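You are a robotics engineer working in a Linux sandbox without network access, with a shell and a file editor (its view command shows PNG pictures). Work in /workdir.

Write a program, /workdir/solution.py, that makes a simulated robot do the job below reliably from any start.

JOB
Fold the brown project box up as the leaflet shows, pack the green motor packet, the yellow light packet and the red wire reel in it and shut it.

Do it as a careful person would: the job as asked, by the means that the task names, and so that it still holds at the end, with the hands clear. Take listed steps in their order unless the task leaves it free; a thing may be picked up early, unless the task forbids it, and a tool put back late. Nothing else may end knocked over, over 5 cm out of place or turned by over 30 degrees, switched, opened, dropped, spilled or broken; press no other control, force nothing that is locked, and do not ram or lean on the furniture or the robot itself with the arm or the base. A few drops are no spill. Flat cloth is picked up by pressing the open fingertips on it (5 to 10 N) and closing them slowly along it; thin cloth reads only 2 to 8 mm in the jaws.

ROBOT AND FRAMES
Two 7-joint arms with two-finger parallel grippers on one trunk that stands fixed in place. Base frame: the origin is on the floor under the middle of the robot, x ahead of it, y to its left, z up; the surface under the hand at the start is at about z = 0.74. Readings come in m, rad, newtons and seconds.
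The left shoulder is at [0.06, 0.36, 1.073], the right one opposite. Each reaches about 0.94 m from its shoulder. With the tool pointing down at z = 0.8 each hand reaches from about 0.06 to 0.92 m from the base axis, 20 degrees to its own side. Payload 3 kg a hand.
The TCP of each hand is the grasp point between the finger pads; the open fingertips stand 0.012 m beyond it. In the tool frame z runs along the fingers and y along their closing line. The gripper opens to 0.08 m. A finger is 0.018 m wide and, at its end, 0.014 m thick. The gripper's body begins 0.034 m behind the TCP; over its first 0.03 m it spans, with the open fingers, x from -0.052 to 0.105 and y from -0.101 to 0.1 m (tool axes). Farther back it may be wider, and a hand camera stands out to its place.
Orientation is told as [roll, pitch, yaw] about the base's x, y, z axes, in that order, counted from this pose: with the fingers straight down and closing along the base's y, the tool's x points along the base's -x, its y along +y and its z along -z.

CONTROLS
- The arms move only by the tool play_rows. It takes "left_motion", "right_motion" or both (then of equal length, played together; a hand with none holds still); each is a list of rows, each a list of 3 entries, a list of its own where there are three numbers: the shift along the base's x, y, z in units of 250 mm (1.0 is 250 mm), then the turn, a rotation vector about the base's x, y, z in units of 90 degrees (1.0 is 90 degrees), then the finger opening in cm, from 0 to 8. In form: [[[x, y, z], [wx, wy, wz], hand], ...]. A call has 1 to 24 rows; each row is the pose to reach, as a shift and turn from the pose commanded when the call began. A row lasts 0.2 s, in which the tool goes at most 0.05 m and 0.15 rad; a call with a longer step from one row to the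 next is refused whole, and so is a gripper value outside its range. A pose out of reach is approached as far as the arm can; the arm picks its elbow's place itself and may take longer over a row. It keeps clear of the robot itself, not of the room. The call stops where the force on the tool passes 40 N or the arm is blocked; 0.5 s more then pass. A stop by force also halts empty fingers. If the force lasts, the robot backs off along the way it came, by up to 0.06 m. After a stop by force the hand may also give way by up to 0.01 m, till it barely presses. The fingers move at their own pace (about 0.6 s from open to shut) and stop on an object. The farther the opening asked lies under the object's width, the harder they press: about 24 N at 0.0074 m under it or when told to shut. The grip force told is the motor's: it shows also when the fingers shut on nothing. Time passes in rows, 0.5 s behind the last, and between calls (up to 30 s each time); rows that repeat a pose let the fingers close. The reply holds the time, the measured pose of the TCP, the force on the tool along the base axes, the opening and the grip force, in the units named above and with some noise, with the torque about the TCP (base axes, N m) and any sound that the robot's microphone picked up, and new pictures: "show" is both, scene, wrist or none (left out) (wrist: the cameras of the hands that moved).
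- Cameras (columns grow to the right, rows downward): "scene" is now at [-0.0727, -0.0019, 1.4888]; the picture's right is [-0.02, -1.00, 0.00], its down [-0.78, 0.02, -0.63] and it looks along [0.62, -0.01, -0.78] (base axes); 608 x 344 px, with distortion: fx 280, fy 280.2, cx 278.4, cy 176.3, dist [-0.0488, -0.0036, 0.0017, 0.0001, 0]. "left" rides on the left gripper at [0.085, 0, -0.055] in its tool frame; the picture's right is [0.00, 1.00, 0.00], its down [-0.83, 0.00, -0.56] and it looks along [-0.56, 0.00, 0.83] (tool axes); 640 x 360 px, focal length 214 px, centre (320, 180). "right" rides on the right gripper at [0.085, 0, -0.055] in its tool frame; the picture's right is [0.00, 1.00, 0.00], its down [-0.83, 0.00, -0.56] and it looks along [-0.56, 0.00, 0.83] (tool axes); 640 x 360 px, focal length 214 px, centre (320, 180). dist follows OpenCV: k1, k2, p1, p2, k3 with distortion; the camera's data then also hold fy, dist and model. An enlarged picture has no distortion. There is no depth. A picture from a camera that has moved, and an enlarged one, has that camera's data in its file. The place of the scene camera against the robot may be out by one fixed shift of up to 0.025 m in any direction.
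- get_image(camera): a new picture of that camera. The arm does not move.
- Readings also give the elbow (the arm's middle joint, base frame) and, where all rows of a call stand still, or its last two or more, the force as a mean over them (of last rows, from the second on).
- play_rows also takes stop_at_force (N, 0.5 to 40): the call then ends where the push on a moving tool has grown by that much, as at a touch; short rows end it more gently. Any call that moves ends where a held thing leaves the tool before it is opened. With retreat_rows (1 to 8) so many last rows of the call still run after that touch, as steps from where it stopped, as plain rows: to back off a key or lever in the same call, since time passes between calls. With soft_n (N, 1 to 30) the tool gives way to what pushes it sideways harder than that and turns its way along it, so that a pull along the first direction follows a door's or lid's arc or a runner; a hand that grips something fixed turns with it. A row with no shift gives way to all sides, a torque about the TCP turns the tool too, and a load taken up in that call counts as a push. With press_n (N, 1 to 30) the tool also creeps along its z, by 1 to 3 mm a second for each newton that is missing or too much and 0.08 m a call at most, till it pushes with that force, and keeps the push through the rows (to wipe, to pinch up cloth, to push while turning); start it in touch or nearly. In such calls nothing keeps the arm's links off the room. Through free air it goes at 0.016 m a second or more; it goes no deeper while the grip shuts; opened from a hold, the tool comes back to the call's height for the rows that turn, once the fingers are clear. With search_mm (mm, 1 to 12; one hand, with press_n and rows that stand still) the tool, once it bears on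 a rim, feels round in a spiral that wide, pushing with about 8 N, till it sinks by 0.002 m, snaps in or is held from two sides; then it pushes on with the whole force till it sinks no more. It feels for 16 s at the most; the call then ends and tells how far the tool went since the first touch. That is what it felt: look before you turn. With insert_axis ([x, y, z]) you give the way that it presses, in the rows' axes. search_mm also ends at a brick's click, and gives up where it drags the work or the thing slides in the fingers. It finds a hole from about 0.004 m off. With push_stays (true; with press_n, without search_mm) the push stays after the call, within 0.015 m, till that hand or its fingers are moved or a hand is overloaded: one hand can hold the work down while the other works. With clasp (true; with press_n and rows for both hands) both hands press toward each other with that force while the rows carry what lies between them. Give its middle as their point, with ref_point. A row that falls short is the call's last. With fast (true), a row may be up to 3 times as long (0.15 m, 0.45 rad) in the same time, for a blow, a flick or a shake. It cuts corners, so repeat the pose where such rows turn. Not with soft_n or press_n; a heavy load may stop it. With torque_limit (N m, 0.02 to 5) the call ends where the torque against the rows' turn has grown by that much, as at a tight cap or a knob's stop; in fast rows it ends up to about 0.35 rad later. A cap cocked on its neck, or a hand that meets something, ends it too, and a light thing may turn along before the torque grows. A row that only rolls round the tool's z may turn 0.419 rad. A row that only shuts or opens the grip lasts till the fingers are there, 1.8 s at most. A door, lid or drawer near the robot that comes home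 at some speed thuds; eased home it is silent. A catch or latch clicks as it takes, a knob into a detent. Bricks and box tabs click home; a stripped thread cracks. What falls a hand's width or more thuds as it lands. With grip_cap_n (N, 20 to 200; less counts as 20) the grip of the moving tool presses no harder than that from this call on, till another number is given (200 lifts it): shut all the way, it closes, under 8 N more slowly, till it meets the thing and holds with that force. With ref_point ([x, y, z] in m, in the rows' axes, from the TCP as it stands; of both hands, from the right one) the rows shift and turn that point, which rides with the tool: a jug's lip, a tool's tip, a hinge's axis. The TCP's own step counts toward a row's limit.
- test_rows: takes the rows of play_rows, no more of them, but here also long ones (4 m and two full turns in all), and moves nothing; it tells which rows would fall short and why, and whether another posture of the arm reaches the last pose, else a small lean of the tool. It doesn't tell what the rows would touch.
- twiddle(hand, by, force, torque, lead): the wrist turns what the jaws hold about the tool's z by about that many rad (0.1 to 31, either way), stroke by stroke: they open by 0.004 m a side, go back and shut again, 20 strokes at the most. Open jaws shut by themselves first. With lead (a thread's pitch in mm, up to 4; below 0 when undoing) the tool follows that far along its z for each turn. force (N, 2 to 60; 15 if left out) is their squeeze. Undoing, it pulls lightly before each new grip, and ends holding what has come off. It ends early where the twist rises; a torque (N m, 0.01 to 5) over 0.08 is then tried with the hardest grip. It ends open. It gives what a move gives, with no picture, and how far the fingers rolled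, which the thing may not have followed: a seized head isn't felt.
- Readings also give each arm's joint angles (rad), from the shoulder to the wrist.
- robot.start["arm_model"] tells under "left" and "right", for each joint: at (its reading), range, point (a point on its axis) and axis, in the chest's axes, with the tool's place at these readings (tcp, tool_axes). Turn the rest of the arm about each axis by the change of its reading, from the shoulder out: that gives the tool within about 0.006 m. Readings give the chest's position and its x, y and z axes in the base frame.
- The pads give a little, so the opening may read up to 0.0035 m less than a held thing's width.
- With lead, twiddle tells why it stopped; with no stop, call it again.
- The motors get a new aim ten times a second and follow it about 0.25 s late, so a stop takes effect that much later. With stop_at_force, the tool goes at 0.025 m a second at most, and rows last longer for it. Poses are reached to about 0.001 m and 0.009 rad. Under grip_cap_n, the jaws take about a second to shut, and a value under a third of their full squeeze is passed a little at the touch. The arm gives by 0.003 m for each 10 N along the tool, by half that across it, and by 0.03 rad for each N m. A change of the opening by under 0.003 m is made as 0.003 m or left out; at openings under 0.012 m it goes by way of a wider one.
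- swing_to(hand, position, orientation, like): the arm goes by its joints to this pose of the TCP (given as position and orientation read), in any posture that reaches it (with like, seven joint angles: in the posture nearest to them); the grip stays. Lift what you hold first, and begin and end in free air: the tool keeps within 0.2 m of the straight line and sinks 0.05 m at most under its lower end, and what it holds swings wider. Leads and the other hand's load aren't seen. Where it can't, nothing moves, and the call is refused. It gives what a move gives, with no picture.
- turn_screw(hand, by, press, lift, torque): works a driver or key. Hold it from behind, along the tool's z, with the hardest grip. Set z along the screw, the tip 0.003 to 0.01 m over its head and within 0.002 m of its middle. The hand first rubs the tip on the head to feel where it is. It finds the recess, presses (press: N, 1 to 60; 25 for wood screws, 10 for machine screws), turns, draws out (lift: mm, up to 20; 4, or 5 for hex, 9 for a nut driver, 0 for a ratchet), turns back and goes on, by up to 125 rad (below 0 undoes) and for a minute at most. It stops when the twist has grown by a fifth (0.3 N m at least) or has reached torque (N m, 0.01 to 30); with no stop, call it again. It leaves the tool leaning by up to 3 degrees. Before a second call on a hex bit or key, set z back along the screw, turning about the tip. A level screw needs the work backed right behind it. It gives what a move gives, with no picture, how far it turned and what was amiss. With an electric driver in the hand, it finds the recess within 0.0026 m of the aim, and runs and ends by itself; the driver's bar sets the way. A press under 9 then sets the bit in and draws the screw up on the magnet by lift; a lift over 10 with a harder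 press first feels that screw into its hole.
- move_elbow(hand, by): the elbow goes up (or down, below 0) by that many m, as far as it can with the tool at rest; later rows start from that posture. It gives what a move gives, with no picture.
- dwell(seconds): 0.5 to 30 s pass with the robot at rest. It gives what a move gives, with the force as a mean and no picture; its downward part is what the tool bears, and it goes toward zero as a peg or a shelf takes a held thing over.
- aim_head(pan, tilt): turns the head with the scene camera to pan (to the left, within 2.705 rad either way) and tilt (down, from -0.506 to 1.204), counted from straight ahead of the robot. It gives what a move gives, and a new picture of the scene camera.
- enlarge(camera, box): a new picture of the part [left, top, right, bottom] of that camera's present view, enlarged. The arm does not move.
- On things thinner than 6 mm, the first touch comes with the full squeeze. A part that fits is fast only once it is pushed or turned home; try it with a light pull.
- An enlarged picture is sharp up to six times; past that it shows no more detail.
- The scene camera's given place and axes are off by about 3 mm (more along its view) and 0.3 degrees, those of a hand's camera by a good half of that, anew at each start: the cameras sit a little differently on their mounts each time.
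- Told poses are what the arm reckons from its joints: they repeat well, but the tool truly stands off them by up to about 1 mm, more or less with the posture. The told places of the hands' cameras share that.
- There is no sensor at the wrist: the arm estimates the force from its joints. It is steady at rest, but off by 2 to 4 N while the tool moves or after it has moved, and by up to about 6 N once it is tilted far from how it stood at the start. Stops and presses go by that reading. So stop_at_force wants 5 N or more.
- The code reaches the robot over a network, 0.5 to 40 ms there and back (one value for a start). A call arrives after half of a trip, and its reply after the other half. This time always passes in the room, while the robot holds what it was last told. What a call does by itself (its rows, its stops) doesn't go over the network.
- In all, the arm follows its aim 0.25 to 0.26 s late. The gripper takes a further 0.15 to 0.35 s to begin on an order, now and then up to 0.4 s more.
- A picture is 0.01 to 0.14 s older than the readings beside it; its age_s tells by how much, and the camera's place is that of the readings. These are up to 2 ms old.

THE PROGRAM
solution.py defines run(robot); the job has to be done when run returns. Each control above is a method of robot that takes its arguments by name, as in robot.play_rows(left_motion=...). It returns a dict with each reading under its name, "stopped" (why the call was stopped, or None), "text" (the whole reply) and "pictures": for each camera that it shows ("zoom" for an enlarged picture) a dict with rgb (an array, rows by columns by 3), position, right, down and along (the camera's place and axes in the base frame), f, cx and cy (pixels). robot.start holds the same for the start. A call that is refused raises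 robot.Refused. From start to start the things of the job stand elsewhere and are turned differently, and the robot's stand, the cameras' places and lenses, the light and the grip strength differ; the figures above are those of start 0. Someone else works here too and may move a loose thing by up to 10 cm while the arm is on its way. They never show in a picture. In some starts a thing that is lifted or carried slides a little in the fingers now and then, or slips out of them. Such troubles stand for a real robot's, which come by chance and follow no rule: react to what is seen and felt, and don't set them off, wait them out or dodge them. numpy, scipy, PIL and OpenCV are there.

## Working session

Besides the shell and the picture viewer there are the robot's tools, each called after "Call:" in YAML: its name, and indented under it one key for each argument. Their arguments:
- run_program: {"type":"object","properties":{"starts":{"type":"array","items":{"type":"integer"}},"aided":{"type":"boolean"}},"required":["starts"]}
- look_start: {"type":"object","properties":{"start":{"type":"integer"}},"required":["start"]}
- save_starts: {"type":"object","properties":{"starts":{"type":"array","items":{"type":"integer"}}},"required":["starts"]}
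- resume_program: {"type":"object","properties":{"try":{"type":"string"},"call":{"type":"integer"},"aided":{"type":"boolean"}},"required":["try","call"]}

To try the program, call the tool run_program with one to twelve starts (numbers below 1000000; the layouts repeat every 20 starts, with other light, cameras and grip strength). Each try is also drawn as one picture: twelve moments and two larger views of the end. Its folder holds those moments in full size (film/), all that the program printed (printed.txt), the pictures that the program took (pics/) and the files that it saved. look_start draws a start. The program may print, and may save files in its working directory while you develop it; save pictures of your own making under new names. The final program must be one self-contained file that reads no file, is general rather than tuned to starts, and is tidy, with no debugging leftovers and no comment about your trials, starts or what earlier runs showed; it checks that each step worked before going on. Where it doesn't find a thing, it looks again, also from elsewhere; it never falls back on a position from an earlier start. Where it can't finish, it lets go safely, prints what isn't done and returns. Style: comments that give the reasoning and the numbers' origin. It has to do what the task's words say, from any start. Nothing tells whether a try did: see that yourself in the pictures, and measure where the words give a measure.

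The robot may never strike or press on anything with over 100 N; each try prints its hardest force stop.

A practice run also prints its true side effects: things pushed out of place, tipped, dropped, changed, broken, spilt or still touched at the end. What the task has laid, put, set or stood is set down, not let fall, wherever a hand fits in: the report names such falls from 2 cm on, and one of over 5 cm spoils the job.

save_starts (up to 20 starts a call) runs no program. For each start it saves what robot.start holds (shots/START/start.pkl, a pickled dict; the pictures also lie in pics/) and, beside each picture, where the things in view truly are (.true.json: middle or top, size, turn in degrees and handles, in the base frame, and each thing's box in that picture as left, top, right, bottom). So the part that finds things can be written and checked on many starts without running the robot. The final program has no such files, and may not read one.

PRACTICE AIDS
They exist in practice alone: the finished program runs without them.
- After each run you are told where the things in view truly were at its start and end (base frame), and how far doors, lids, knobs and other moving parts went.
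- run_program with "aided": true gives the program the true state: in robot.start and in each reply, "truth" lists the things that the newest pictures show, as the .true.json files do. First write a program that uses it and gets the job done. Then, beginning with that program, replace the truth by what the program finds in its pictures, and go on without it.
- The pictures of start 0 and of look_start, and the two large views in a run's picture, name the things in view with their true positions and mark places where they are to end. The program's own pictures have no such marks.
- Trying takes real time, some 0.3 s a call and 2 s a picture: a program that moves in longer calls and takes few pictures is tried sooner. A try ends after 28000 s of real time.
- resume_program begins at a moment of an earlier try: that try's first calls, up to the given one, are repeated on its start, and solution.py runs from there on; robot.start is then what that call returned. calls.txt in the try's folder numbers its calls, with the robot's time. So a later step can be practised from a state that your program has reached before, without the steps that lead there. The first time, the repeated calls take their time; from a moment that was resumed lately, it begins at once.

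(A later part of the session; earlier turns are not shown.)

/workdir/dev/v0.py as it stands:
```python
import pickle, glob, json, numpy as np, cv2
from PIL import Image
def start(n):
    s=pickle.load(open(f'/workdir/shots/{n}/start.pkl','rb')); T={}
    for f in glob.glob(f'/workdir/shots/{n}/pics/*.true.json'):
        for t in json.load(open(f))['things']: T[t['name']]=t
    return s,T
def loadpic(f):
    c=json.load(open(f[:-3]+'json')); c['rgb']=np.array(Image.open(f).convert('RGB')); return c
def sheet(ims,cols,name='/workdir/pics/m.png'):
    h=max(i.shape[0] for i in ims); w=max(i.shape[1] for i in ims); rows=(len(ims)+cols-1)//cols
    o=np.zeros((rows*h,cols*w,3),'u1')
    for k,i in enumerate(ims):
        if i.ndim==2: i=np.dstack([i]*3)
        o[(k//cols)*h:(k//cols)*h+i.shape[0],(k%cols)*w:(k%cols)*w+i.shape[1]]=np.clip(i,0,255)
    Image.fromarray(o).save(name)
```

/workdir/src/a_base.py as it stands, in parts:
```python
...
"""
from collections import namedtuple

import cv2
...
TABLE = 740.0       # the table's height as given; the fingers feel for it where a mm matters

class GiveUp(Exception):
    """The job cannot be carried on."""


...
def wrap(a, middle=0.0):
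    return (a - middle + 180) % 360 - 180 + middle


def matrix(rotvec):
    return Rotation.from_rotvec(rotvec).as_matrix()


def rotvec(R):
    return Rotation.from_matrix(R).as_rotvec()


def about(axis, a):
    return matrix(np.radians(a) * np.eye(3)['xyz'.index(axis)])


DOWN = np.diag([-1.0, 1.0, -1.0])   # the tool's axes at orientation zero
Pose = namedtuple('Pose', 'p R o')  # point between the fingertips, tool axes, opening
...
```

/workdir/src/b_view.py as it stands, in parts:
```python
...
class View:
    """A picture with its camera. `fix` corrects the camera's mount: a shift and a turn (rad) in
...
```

View /workdir/pics/m.png

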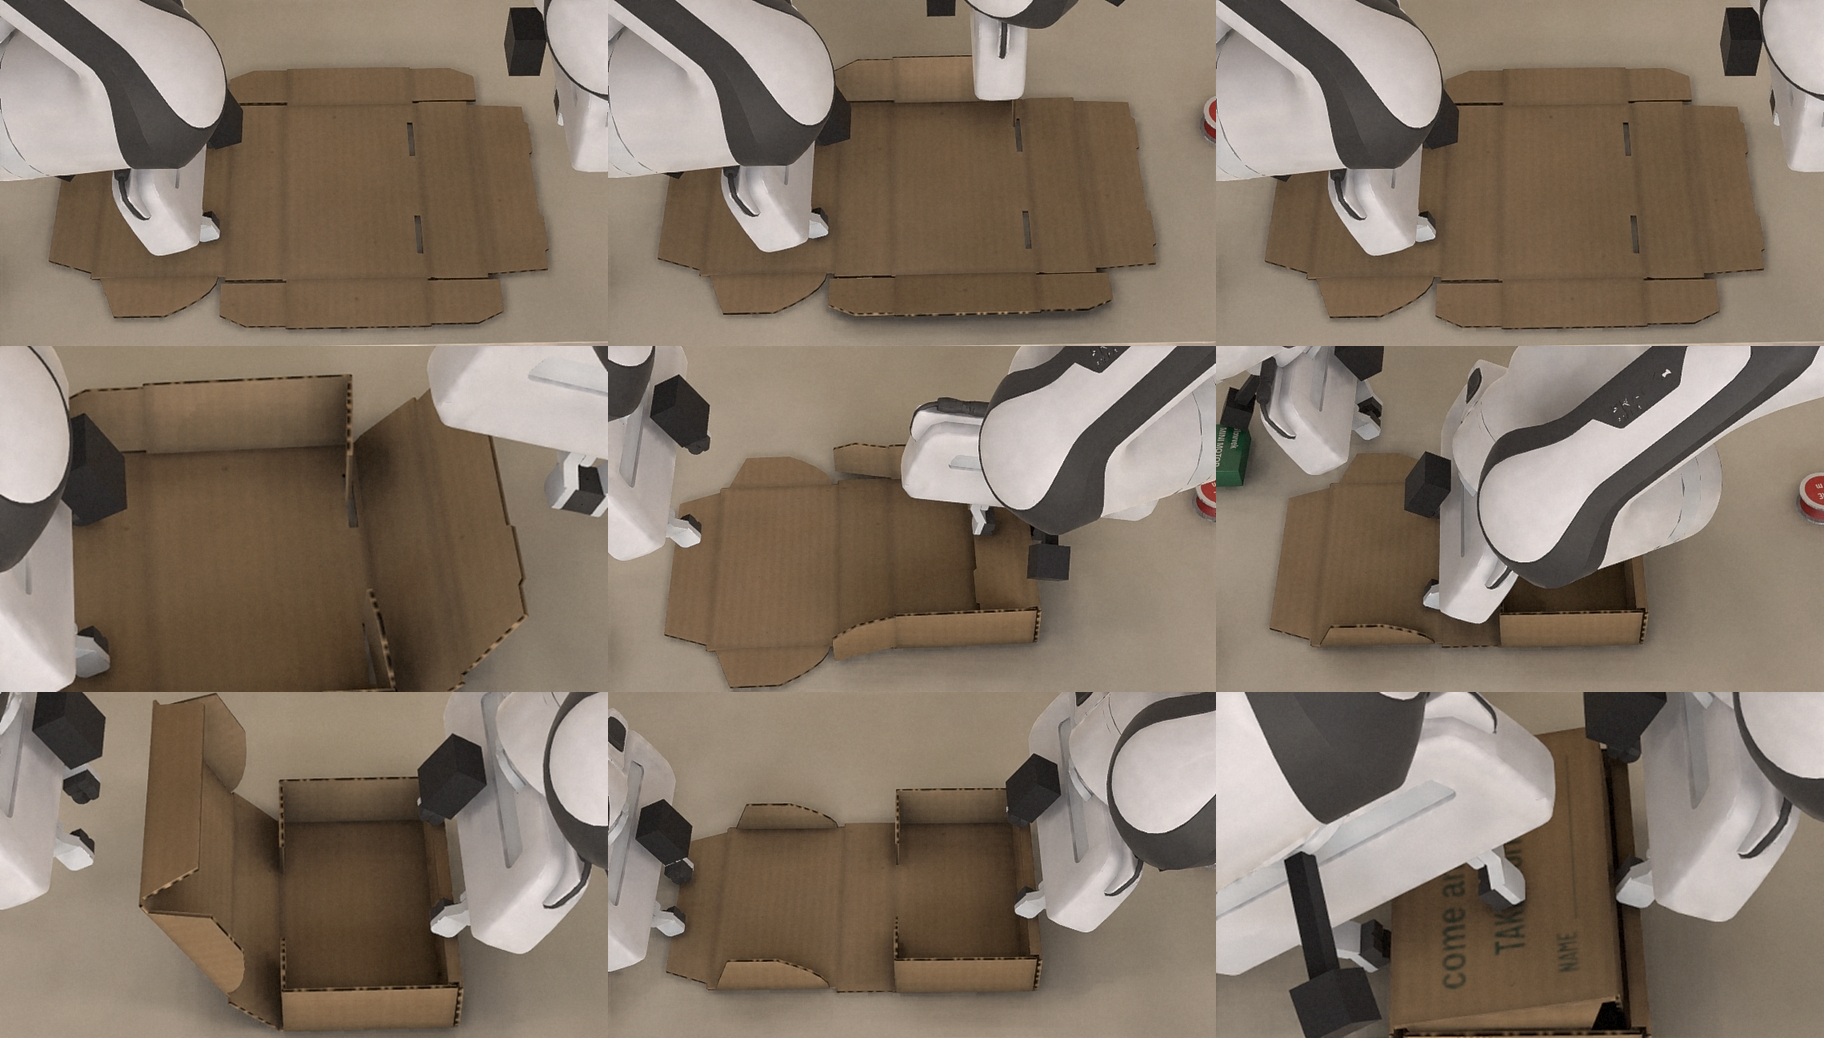

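```bash
cd /workdir
cat > src/e_arms.py <<'E'
# ---------------------------------------------------------------- the arms

TIP = 12.0          # the fingertips stand this far beyond the TCP
HALF = 8.7          # half a finger's width
BACK = 13.7         # from a finger's pad to its back
SIDE = {'left': 1, 'right': -1}
ACROSS = {'left': -90, 'right': 90}     # closing along X, the camera away from the other hand


def heading(hand, R):
    """A tool's turn about the vertical, within that wrist's range, and its lean."""
    axis = np.cross([0, 0, -1], R[:, 2])
    lean = matrix(axis * np.arctan2(np.linalg.norm(axis), -R[2, 2]) / max(np.linalg.norm(axis), 1e-9))
    x = -(lean.T @ R)[:, 0]
    return wrap(np.degrees(np.arctan2(x[1], x[0])), -80 * SIDE[hand]), lean


def tcp(q):
    return q.p - TIP * q.R[:, 2]


class Arms:
    """Plays lists of poses. `aim` is what each hand was last told: where it presses on
    something, it lags behind that by 1 mm for each 2 to 3 N."""

    def __init__(self, robot):
        self.robot, self.reply = robot, robot.start
        self.aim = {hand: self.pose(hand) for hand in SIDE}
        self.clicks = 0

    def call(self, control, **arguments):
        try:
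            self.reply = getattr(self.robot, control)(**arguments)
        except self.robot.Refused as refusal:
            raise Upset(f'{control} was refused: {refusal}')
        self.clicks += sum(line.count('click') for line in self.reply['text'].split('\n') if line.startswith('heard'))
        return self.reply

    def wait(self, seconds):
        self.call('dwell', seconds=seconds)

    def pose(self, hand):
        R = Rotation.from_euler('xyz', self.reply[hand + '_orientation']).as_matrix() @ DOWN
        return Pose(1000 * np.array(self.reply[hand + '_position']) + TIP * R[:, 2], R,
                    1000 * self.reply[hand + '_opening'])

    def lag(self, hand):
        return self.pose(hand).p - self.aim[hand].p

    def sync(self, hand):
        self.aim[hand] = self.pose(hand)._replace(o=self.aim[hand].o)

    def rows(self, ways):
        """The hands' ways, cut into equally many rows of at most 40 mm and 0.13 rad."""
        rows = {hand: [self.aim[hand]] for hand in ways}
        for k in range(max(map(len, ways.values()))):
            legs = {hand: (rows[hand][-1], way[min(k, len(way) - 1)]) for hand, way in ways.items()}
            count = 1 + int(max(max(np.linalg.norm(b.p - a.p) / 40.01, np.linalg.norm(rotvec(b.R @ a.R.T)) / 0.13)
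                                for a, b in legs.values()))
            for hand, (a, b) in legs.items():
                rows[hand] += [Pose(a.p + t * (b.p - a.p), matrix(t * rotvec(b.R @ a.R.T)) @ a.R, b.o)
                               for t in np.arange(1, count + 1) / count]
        return {hand: poses[1:] for hand, poses in rows.items()}

    def play(self, ways, pinching=False, **options):
        """Takes each hand through its poses; tells whether a touch that was asked for ended that.

        Card that slides between `pinching` fingers is reported as lost, which is no harm."""
        rows = self.rows(ways)
        while all(rows.values()):
            motions = {hand + '_motion': [[list((tcp(q) - tcp(self.aim[hand])) / 250),
                                           list(rotvec(q.R @ self.aim[hand].R.T) / (np.pi / 2)),
                                           float(np.clip(q.o / 10, 0, 8))] for q in poses[:24]]
                       for hand, poses in rows.items()}
            stop = self.call('play_rows', **motions, **options)['stopped']
            row = re.search(r'row (\d+)', stop or '')
            done = max(int(row[1]), 1) if row else 24
            for hand, poses in rows.items():
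                self.aim[hand], rows[hand] = poses[:done][-1], poses[done:]
                if stop:
                    self.sync(hand)
                elif np.linalg.norm(self.lag(hand)) > 14:
                    raise Upset(f'the {hand} hand fell short of its aim')
            if stop and 'left the tool' in stop:
                if not pinching:
                    raise Upset('the hand lost what it held')
                rows = self.rows({hand: poses or [self.aim[hand]] for hand, poses in rows.items()})
            elif stop and 'stop_at_force' in options:
                return True
            elif stop:
                raise Upset(stop)
        return False

    def move(self, hand, poses, **options):
        return self.play({hand: poses}, **options)

    def way(self, hand, goal, high):
        """Up to `high` over the table, across, and down to the goal; the wrist turns within its range."""
        start = self.aim[hand]
        (turn, lean), (end_turn, end_lean) = heading(hand, start.R), heading(hand, goal.R)
        a, b = (np.maximum(q.p, [-np.inf, -np.inf, TABLE + high]) for q in (start, goal))
        return [start._replace(p=a)] + [
            Pose(a + t * (b - a), matrix(t * rotvec(end_lean @ lean.T)) @ lean
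                 @ about('z', turn + t * (end_turn - turn)) @ DOWN, goal.o) for t in (1 / 3, 2 / 3, 1)] + [goal]

    def travel(self, high, **goals):
        self.play({hand: self.way(hand, goal, high) for hand, goal in goals.items()})
        # In free air a hand can only lag where a stop has changed its aim.
        for hand in goals:
            if np.linalg.norm(self.lag(hand)) > 3:
                self.move(hand, [self.aim[hand]] * 2)
            if np.linalg.norm(self.lag(hand)) > 3:
                self.sync(hand)
                self.move(hand, [goals[hand]])


E
python3 - <<'E'
import re
p='/workdir/src/a_base.py'; s=open(p).read()
s=s.replace("from collections import namedtuple\n","import re\nfrom collections import namedtuple\n")
s=s.replace('''class GiveUp(Exception):
    """The job cannot be carried on."""
''','''class Upset(Exception):
    """A move was stopped, or something is not where it was taken to be: look again and retry."""


class GiveUp(Exception):
    """The job cannot be carried on."""
''')
open(p,'w').write(s)
E
grep -h "box" runs/036_start0/printed.txt | tail -12; grep -h "box" runs/048_start0/printed.txt | tail -12;  grep -h "box" runs/053_start0/printed.txt | tail -8; grep -h "box" runs/051_start0/printed.txt | tail -8; grep -n "zoom\|rep(" runs/053_start0/solution.py | tail -8
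```

```text
pinch #14 box 0,0,2 y3 t0 LFE=162 LS=91 | l 0,110,6 o79 F 3,0,23 | r -83,-25,23 o15 F -2,1,1
free #15 box 0,0,2 y3 t0 LFE=97 LS=75 RS=84 | l 0,110,6 o79 F 5,-1,20 | r -88,-25,69 o44 F 0,2,-1
pinch #19 box 0,0,2 y2 t0 RFE=164 RS=90 | l 0,110,6 o79 F 3,0,23 | r 83,-25,23 o14 F 1,3,0
free #20 box 0,0,2 y2 t0 LS=75 RFE=98 RS=76 | l 0,110,6 o79 F 3,0,22 | r 88,-25,69 o44 F -1,0,1
held #24 box 0,0,1 y3 t0 LFE=96 LS=75 RFE=96 RS=76 | l 3,30,5 o80 F -6,4,23 | r -1,-159,70 o0 F -2,0,0
edge #25 box 1,0,1 y3 t0 LFE=96 LS=75 RFE=96 RS=76 | l 4,31,5 o80 F -5,5,23 | r 1,-160,0 o0 F 0,-16,2
lifted #27 box 0,1,1 y3 t0 FW=19 IW=14 LFE=96 LS=75 RFE=96 RS=76 WT=21 | l 3,31,5 o80 F -5,6,22 | r 1,-138,51 o0 F 0,-7,2
rest #28 box 0,1,1 y3 t0 FW=5 LFE=96 LS=75 RFE=96 RS=76 WT=7 | l 4,31,5 o80 F -4,6,22 | r 0,-162,2 o0 F -1,1,1
up #30 box 0,1,1 y3 t0 FW=84 IW=4 LFE=96 LS=75 RFE=96 RS=76 WT=15 | l 4,31,5 o80 F -3,4,21 | r 1,-68,57 o0 F 1,-3,3
off #31 box 0,1,1 y3 t0 FW=47 LFE=96 LS=75 RFE=96 RS=76 WT=10 | l 4,31,5 o80 F -3,4,20 | r 0,-149,50 o0 F 0,1,2
held #34 box 0,0,1 y3 t0 FW=47 LFE=96 LS=75 RFE=96 WT=9 | l -1,82,7 o80 F -6,3,22 | r 0,-150,50 o0 F 2,2,1
quit #49 box 2,0,1 y3 t0 FW=95 IW=8 LFE=118 LS=78 RFE=118 RS=78 WT=59 | l 0,82,7 o80 F -1,2,2 | r 3,-52,46 o36 F 0,-1,7
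held #4 box 0,0,2 y2 t0 FW=90 IW=91 LFE=90 LS=90 RBE=-12 RFE=90 RS=90 WT=88 | l 0,201,91 o80 F 0,1,-1 | r 0,-46,51 o80 F -3,-1,22
pinch #7 box 1,0,2 y2 t0 FW=90 IW=91 LBE=155 LFE=90 LS=90 RBE=-12 RFE=90 RS=90 WT=88 | l -80,25,25 o20 F -2,2,-2 | r 1,-46,51 o80 F -2,-1,21
free #8 box 1,0,1 y2 t0 FW=90 IW=91 LBE=90 LFE=90 LS=90 RBE=-12 RFE=90 RS=90 WT=88 | l -71,71,61 o46 F -1,3,-3 | r 1,-46,51 o80 F -2,-1,21
pinch #11 box 0,0,2 y2 t0 FW=89 IW=91 LBE=90 LFE=90 LS=90 RBE=155 RFE=90 RS=90 WT=88 | l 81,26,25 o20 F -2,2,-2 | r 0,-46,51 o80 F -1,0,20
free #12 box 0,0,2 y2 t0 FW=89 IW=91 LBE=90 LFE=90 LS=90 RBE=90 RFE=90 RS=90 WT=88 | l 72,70,61 o46 F -1,2,-1 | r 0,-46,51 o80 F -1,-1,20
held #18 box 0,0,2 y2 t0 FW=89 IW=91 LBE=90 LS=90 RBE=90 RS=90 WT=88 | l 0,260,91 o0 F -1,1,-1 | r 0,111,7 o80 F -3,-4,20
lifted #20 box 1,0,2 y1 t0 FW=89 IW=91 LBE=90 LLiW=32 LS=90 RBE=90 RS=90 WT=88 | l -125,166,25 o0 F -7,1,-2 | r 2,111,7 o80 F 5,1,17
over #23 box 0,0,2 y0 t0 FW=89 IW=91 LBE=90 LLiW=134 LS=90 RBE=90 RS=90 WT=88 | l -80,166,24 o0 F -3,0,0 | r 1,110,7 o80 F 5,1,17
back #24 box 0,0,2 y0 t0 FW=89 IW=91 LBE=90 LLiW=79 LS=90 RBE=90 RS=90 WT=88 | l -133,166,65 o0 F 0,0,-1 | r 0,110,7 o80 F 5,1,17
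quit #26 box 0,0,2 y0 t0 IW=91 LBE=90 LLiW=79 LS=90 RBE=90 RS=90 WT=88 | l 143,166,17 o10 F -1,0,0 | r -2,110,8 o80 F 2,2,2
lifted #24 box -1,-1,2 y-1 t0 LLiW=93 Li=5 LiF=15 RLiW=97 | l 34,244,19 o0 F 3,13,-3 | r -10,118,9 o80 F -3,-6,22
over #27 box 0,0,2 y0 t0 LLiW=93 RLiW=97 | l 32,212,24 o0 F -1,1,-1 | r -10,119,7 o80 F -1,-5,19
back #28 box 0,0,2 y0 t0 LLiW=93 RLiW=97 | l 33,252,57 o0 F -2,0,0 | r -10,120,7 o80 F -1,-5,19
held #30 box 0,0,1 y0 t0 RLiW=97 | l 32,252,57 o0 F -1,2,-2 | r 0,-46,51 o80 F -3,-1,22
touch #31 box 0,-1,1 y0 t0 LLiW=93 RLiW=97 | l 2,216,3 o0 F 0,7,6 | r 0,-46,51 o80 F -2,-2,21
lifted #32 box 0,-1,1 y0 t0 LLiW=93 RLiW=97 | l 0,168,95 o0 F 0,1,-1 | r 1,-46,51 o80 F -1,-1,20
rest #34 box 0,-1,1 y0 t0 LLiW=93 | l 0,257,54 o0 F -1,0,-2 | r 1,-46,51 o80 F -2,-2,21
quit #37 box 0,-2,1 y0 t0 LLiW=93 RLiW=97 | l 1,230,7 o40 F -3,1,-2 | r 1,-46,51 o80 F 1,0,1
a #1 box 1,-1,1 y1 t0 BW=20 IW=91 LBE=90 LLiW=79 LS=90 Li=32 LiF=96 RBE=90 RLiW=75 RS=90 WT=88 | l 0,159,77 o40 F 0,7,1 | r 1,-46,51 o80 F 1,-2,22
rest #10 box 1,0,1 y1 t0 BW=46 IW=91 LBE=90 LLiW=79 LS=90 Li=17 LiF=96 RBE=90 RLiW=75 RS=90 WT=88 | l -1,170,103 o40 F -1,1,-2 | r 2,-45,51 o80 F 2,-1,20
free #20 box 3,-6,1 y0 t0 BW=91 FW=89 IW=91 LBE=108 LLiW=75 LS=89 Li=43 LiF=96 RBE=108 RLiW=72 RS=89 WT=88 | l 2,20,80 o40 F -1,8,17 | r -2,-144,56 o80 F 1,2,-1
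quit #23 box 4,-13,1 y-1 t0 BW=91 FW=89 IW=91 LBE=108 LLiW=75 LS=89 Li=44 LiF=96 RBE=108 RLiW=72 RS=89 WT=88 | l 3,15,79 o40 F -2,11,28 | r -2,-144,56 o80 F 2,1,0
265:        g.go(left=on_lid(g, 43, th), right=tuck(th, ph, r)); g.rep('tuck %d %d' % (th, ph))
266:    g.zoom('a2', g.F.point(0, 0, 40), 150)
267:    g.go(right=[moved(g.cmd['right'], y=-y, z=z) for y, z in ((8, 1), (20, 3), (100, 20))]); g.rep('let')
271:    g.go(left=[moved(g.cmd['left'], z=z) for z in (3, 10, 40, 80)]); g.rep('off'); g.wait(10)
273:    g.zoom('a4', g.F.point(0, 0, 40), 150); g.rep('end')
275:    hold(g, 'right', 35, 103, lean=-32, o=40, high=70); g.box(); anchor(g, 'right'); g.rep('held')
277:    hold(g, 'right', -15, 112, lean=-32, o=80, high=25); g.box(); anchor(g, 'right'); g.rep('held')
280:    hold(g, 'right', 0, -54, lean=-33, z0=46, high=70); g.box(); anchor(g, 'right'); g.rep('held')
```

```bash
cd /workdir; for r in 047 048 049 050 053 054 055 056; do echo "--- $r"; sed -n '/^def main/,$p' runs/${r}_start0/solution.py; done
```

```text
--- 047
def main(g):
    Q = lambda o, z, roll=0: g.F.pose(0, -58.6, z - o * sind(roll), 0, o, ly=-roll, ref=(0, -o / 2))
    g.go(right=[Q(*a) for a in ((40, 29, 16), (40, 23, 9), (37, 17, 3), (36, 10, 0), (32, 7, 0), (26, 7), (26, 7), (21, 9), (21, 9), (16, 11), (16, 11), (12, 13), (12, 13))])
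    tr(g, ((8, 14), (0, 14), (0, 10), (0, 6), (0, 3), (0, 0), (0, -2), (0, -4), (0, 3)), Q)
    print([k for k in g.last if not k.startswith(('left', 'right'))])
    P = lambda y, z, o: g.F.pose(0, y, z, 0, o)
    tr(g, ((-53, 6, 30), (-53, 25, 30), (-53, 60, 30), (-53, 60, 0), (-53, 52, 0), (-53, 49, 0), (-53, 47, 0), (-53, 45, 0), (-53, 43, 0), (-53, 41, 0), (-53, 39, 0), (-53, 38, 0), (-53, 60, 0)), P)
    g.rep('end')
--- 048
def main(g):
    g.go(left=g.way('left', g.F.pose(0, 200, 90, -90, 80), 830))
    hold(g, 'right', 0, -54, lean=-33, z0=46, high=70); g.box(); anchor(g, 'right'); g.rep('held')
    ear(g, -1, 1, 'left'); follow(g); ear(g, 1, 1, 'left'); follow(g)
    g.go(left=g.way('left', g.F.pose(0, 260, 90, -90, 0), 830))
    g.zoom('a1', g.F.point(0, 60, 30), 200)
    hold(g, 'right', 0, 103, lean=-30, high=70); g.box(); anchor(g, 'right'); g.rep('held')
    wing(g, -1, 140); wing(g, 1, 140)
    g.zoom('a2', g.F.point(0, 60, 30), 200); g.rep('end')
--- 049
def main(g):
    hold(g, 'right', 35, 103, lean=-32, o=40, high=25); g.box(); anchor(g, 'right'); g.rep('held')
    wing(g, 1, 140)
    lid_flap(g)
    g.zoom('a2', g.F.point(0, 60, 30), 200)
    hold(g, 'right', 0, -54, lean=-33, z0=46, high=70); g.box(); anchor(g, 'right'); g.rep('held')
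    P = lambda u, z, roll=0: g.F.pose(0, 56.6 + u, z, 0, 0, ly=roll, ref=(0, -TH)); L = 147.6
    g.go(left=g.way('left', P(L + 8, 6), 740 + 62) + [P(L + 7, 2.5), P(L + 5, 0.7), P(L + 2, 0.2), P(L, 0.2), P(L - 2, 0.2), P(L - 4, 0.2)]); g.rep('touch')
    A = (1, 2, 4, 7, 11, 15, 20, 26, 32, 39, 46)
    g.trace('left', [P((L - 5) * cosd(a), (L - 5) * sind(a), min(30, a)) for a in A], LID, A)
    g.wait(3)
    g.go(left=[P(L + 5, 80, 30), P(L + 20, 60, 25)]); g.rep('end')
    g.zoom('a3', g.F.point(0, 60, 30), 200)
LID = ['back wall', 'lid', 'lid flap', 'left lid wing', 'right lid wing']
--- 050
def main(g):
    hold(g, 'right', -15, 112, lean=-32, o=80, high=25); g.box(); anchor(g, 'right'); g.rep('held')
    lid_flap(g)
    g.zoom('a2', g.F.point(0, 60, 30), 200)
    hold(g, 'right', 0, -54, lean=-33, z0=46, high=70); g.box(); anchor(g, 'right'); g.rep('held')
    P = lambda u, z, roll=0: g.F.pose(0, 56.6 + u, z, 0, 0, ly=roll, ref=(0, -TH)); L = 147.6
    g.go(left=g.way('left', P(L + 8, 6), 740 + 62) + [P(L + 7, 2.5), P(L + 5, 0.7), P(L + 2, 0.2), P(L, 0.2), P(L - 2, 0.2), P(L - 4, 0.2)]); g.rep('touch')
    A = (1, 2, 4, 7, 11, 15, 20, 26, 32, 39, 46)
    g.trace('left', [P((L - 5) * cosd(a), (L - 5) * sind(a), min(30, a)) for a in A], LID, A)
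    g.wait(3)
    g.go(left=[P(L + 5, 80, 30), P(L + 20, 60, 25)]); g.rep('end')
    g.zoom('a3', g.F.point(0, 60, 30), 200)
LID = ['back wall', 'lid', 'lid flap', 'left lid wing', 'right lid wing']
--- 053
def main(g):
    hold(g, 'right', 35, 103, lean=-32, o=40, high=70); g.box(); anchor(g, 'right'); g.rep('held')
    wing(g, -1, 163)
    hold(g, 'right', -15, 112, lean=-32, o=80, high=25); g.box(); anchor(g, 'right'); g.rep('held')
    wing(g, 1, 166)
    lid_flap(g)
    hold(g, 'right', 0, -54, lean=-33, z0=46, high=70); g.box(); anchor(g, 'right'); g.rep('held')
    lid_up(g); g.box()
    shut(g)
--- 054
def main(g):
    hold(g, 'right', -15, 112, lean=-32, o=80, high=15); g.box(); anchor(g, 'right'); g.rep('held')
    P = lambda u, z: g.F.pose(40, 202.7 + u, z + 0.35, 0, 0, lx=15, ly=np.clip(z - 3, 0, 20), ref=(HW, -TH)); L = 34.6; d = 6
    g.go(left=g.way('left', P(L + 7, 14), 800) + [P(L + 7, z) for z in (8, 5, 3.5, 2.5, 1.5, 0.8)] + [P(L + 5, 0.8), P(L + 2, 0.6)])
    for w in [(L, .5), (L - 2, .5), (L - 4, .5), (L - 6, .5)] + lift_way(L, d - 1, 56):
        g.go(left=P(*w))
        if 'DRY' in globals(): continue
        n = lambda k: g.truth['box ' + k]['now']
        q = g.pose('left'); c = g.F.local(q.p + q.R @ [-HW, -TH, 0]); a, b, e = n('back wall'), n('lid'), n('lid flap')
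        t = np.array([56.6, 1.5]) + 43 * d2(a) + 103.1 * d2(a + b) + 34.6 * d2(a + b + e)
        print(np.array(w), 'corner', c[1:] - [202.7, 0], 'tip', t - [202.7, 0], a, b, e, 'F', g.force('left')[1:], 'h', g.F.local(g.pose('right').p)[1:], g.force('right')[1:])
    g.rep('end')
--- 055
def main(g):
    hold(g, 'right', -15, 112, lean=-32, o=80, high=15); g.box(); anchor(g, 'right'); g.rep('held')
    lid_flap(g)
    hold(g, 'right', 0, -54, lean=-33, z0=46, high=70); g.box(); anchor(g, 'right'); g.rep('held')
    lid_up(g); g.box()
    shut(g)
--- 056
def main(g):
    hold(g, 'right', 0, -54, lean=-45, z0=46, high=60); g.box(); anchor(g, 'right'); g.rep('held')
    g.go(left=[on_chord(g, *a) for a in ((120, 50), (112, 70), (104, 85))] + [on_lid(g, 55, t) for t in (100, 110)]); g.rep('110')
    T = ((52, 118), (48, 126), (44, 134), (40, 142), (38, 147))
    g.trace('left', [on_lid(g, *t) for t in T], LID, T); g.wait(5)
    q = g.cmd['right']
    g.go(right=[moved(q, z=3), moved(q, z=6), moved(q, y=-3, z=9), moved(q, y=-20, z=12), moved(q, y=-45, z=25)]); g.rep('free')
    def tuck(th, ph, r, lean=28): return g.F.pose(0, *([56, 44.5] + 103.1 * d2(th) + r * d2(th + ph) + 1.5 * d2(th + ph - 90)), 90, 60, ly=-lean, ref=(0, HW))
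    g.go(right=[moved(tuck(147, 35, 30, 30), y=-20, z=3), tuck(147, 35, 28)])
    for th, ph, r in ((147, 55, 28), (147, 68, 27), (148, 82, 26), (149, 96, 24), (152, 107, 22), (157, 108, 20), (162, 106, 18), (166, 103, 14)):
        g.go(left=on_lid(g, 38 + (th - 147) * .3, th, 31), right=tuck(th, ph, r)); g.rep('tuck %d %d' % (th, ph))
    g.zoom('a2', g.F.point(0, 0, 40), 150)
    g.go(right=[moved(g.cmd['right'], y=-y, z=z) for y, z in ((8, 1), (20, 3), (100, 20))]); g.rep('let')
    T = ((54, 172, 20), (56, 176, 10), (58, 180, 0), (58, 183, 0))
    g.trace('left', [on_lid(g, *t) for t in T], LID, T)
    g.wait(10)
    g.go(left=[moved(g.cmd['left'], z=z) for z in (3, 10, 40, 80)]); g.rep('off'); g.wait(10)
    g.go(left=moved(g.cmd['left'], y=200))
    g.zoom('a4', g.F.point(0, 0, 40), 150); g.rep('end')
```

```bash
cd /workdir; cat > dev/v4.py <<'E'
exec(open('/workdir/dev/v0.py').read())
for f in('a_base','b_view','c_model','d_find'): exec(open(f'/workdir/src/{f}.py').read())
ims=[]
for f in ['036_start0/pics/081','051_start0/pics/216','059_start0/pics/232']:
    v=View(loadpic('runs/%s_zoom.png'%f),np.zeros(6))
    t=np.median(v.hue[330:345,5:30].reshape(-1,2),0) if '036' not in f else np.median(v.hue[300:340,570:600].reshape(-1,2),0)
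    h=v.hue-t; c=np.array(CARD_HUE); al=h@c/(c@c); ac=(h[...,0]*c[1]-h[...,1]*c[0])/np.linalg.norm(c)
    ims+=[v.rgb*1.4,(al+1)*70,128+ac*800]
    print(t)
sheet(ims,3)
E
python3 dev/v4.py
```

```text
[0.10715699 0.15062022]
[0.11780882 0.15198755]
[0.11921597 0.15752983]
```

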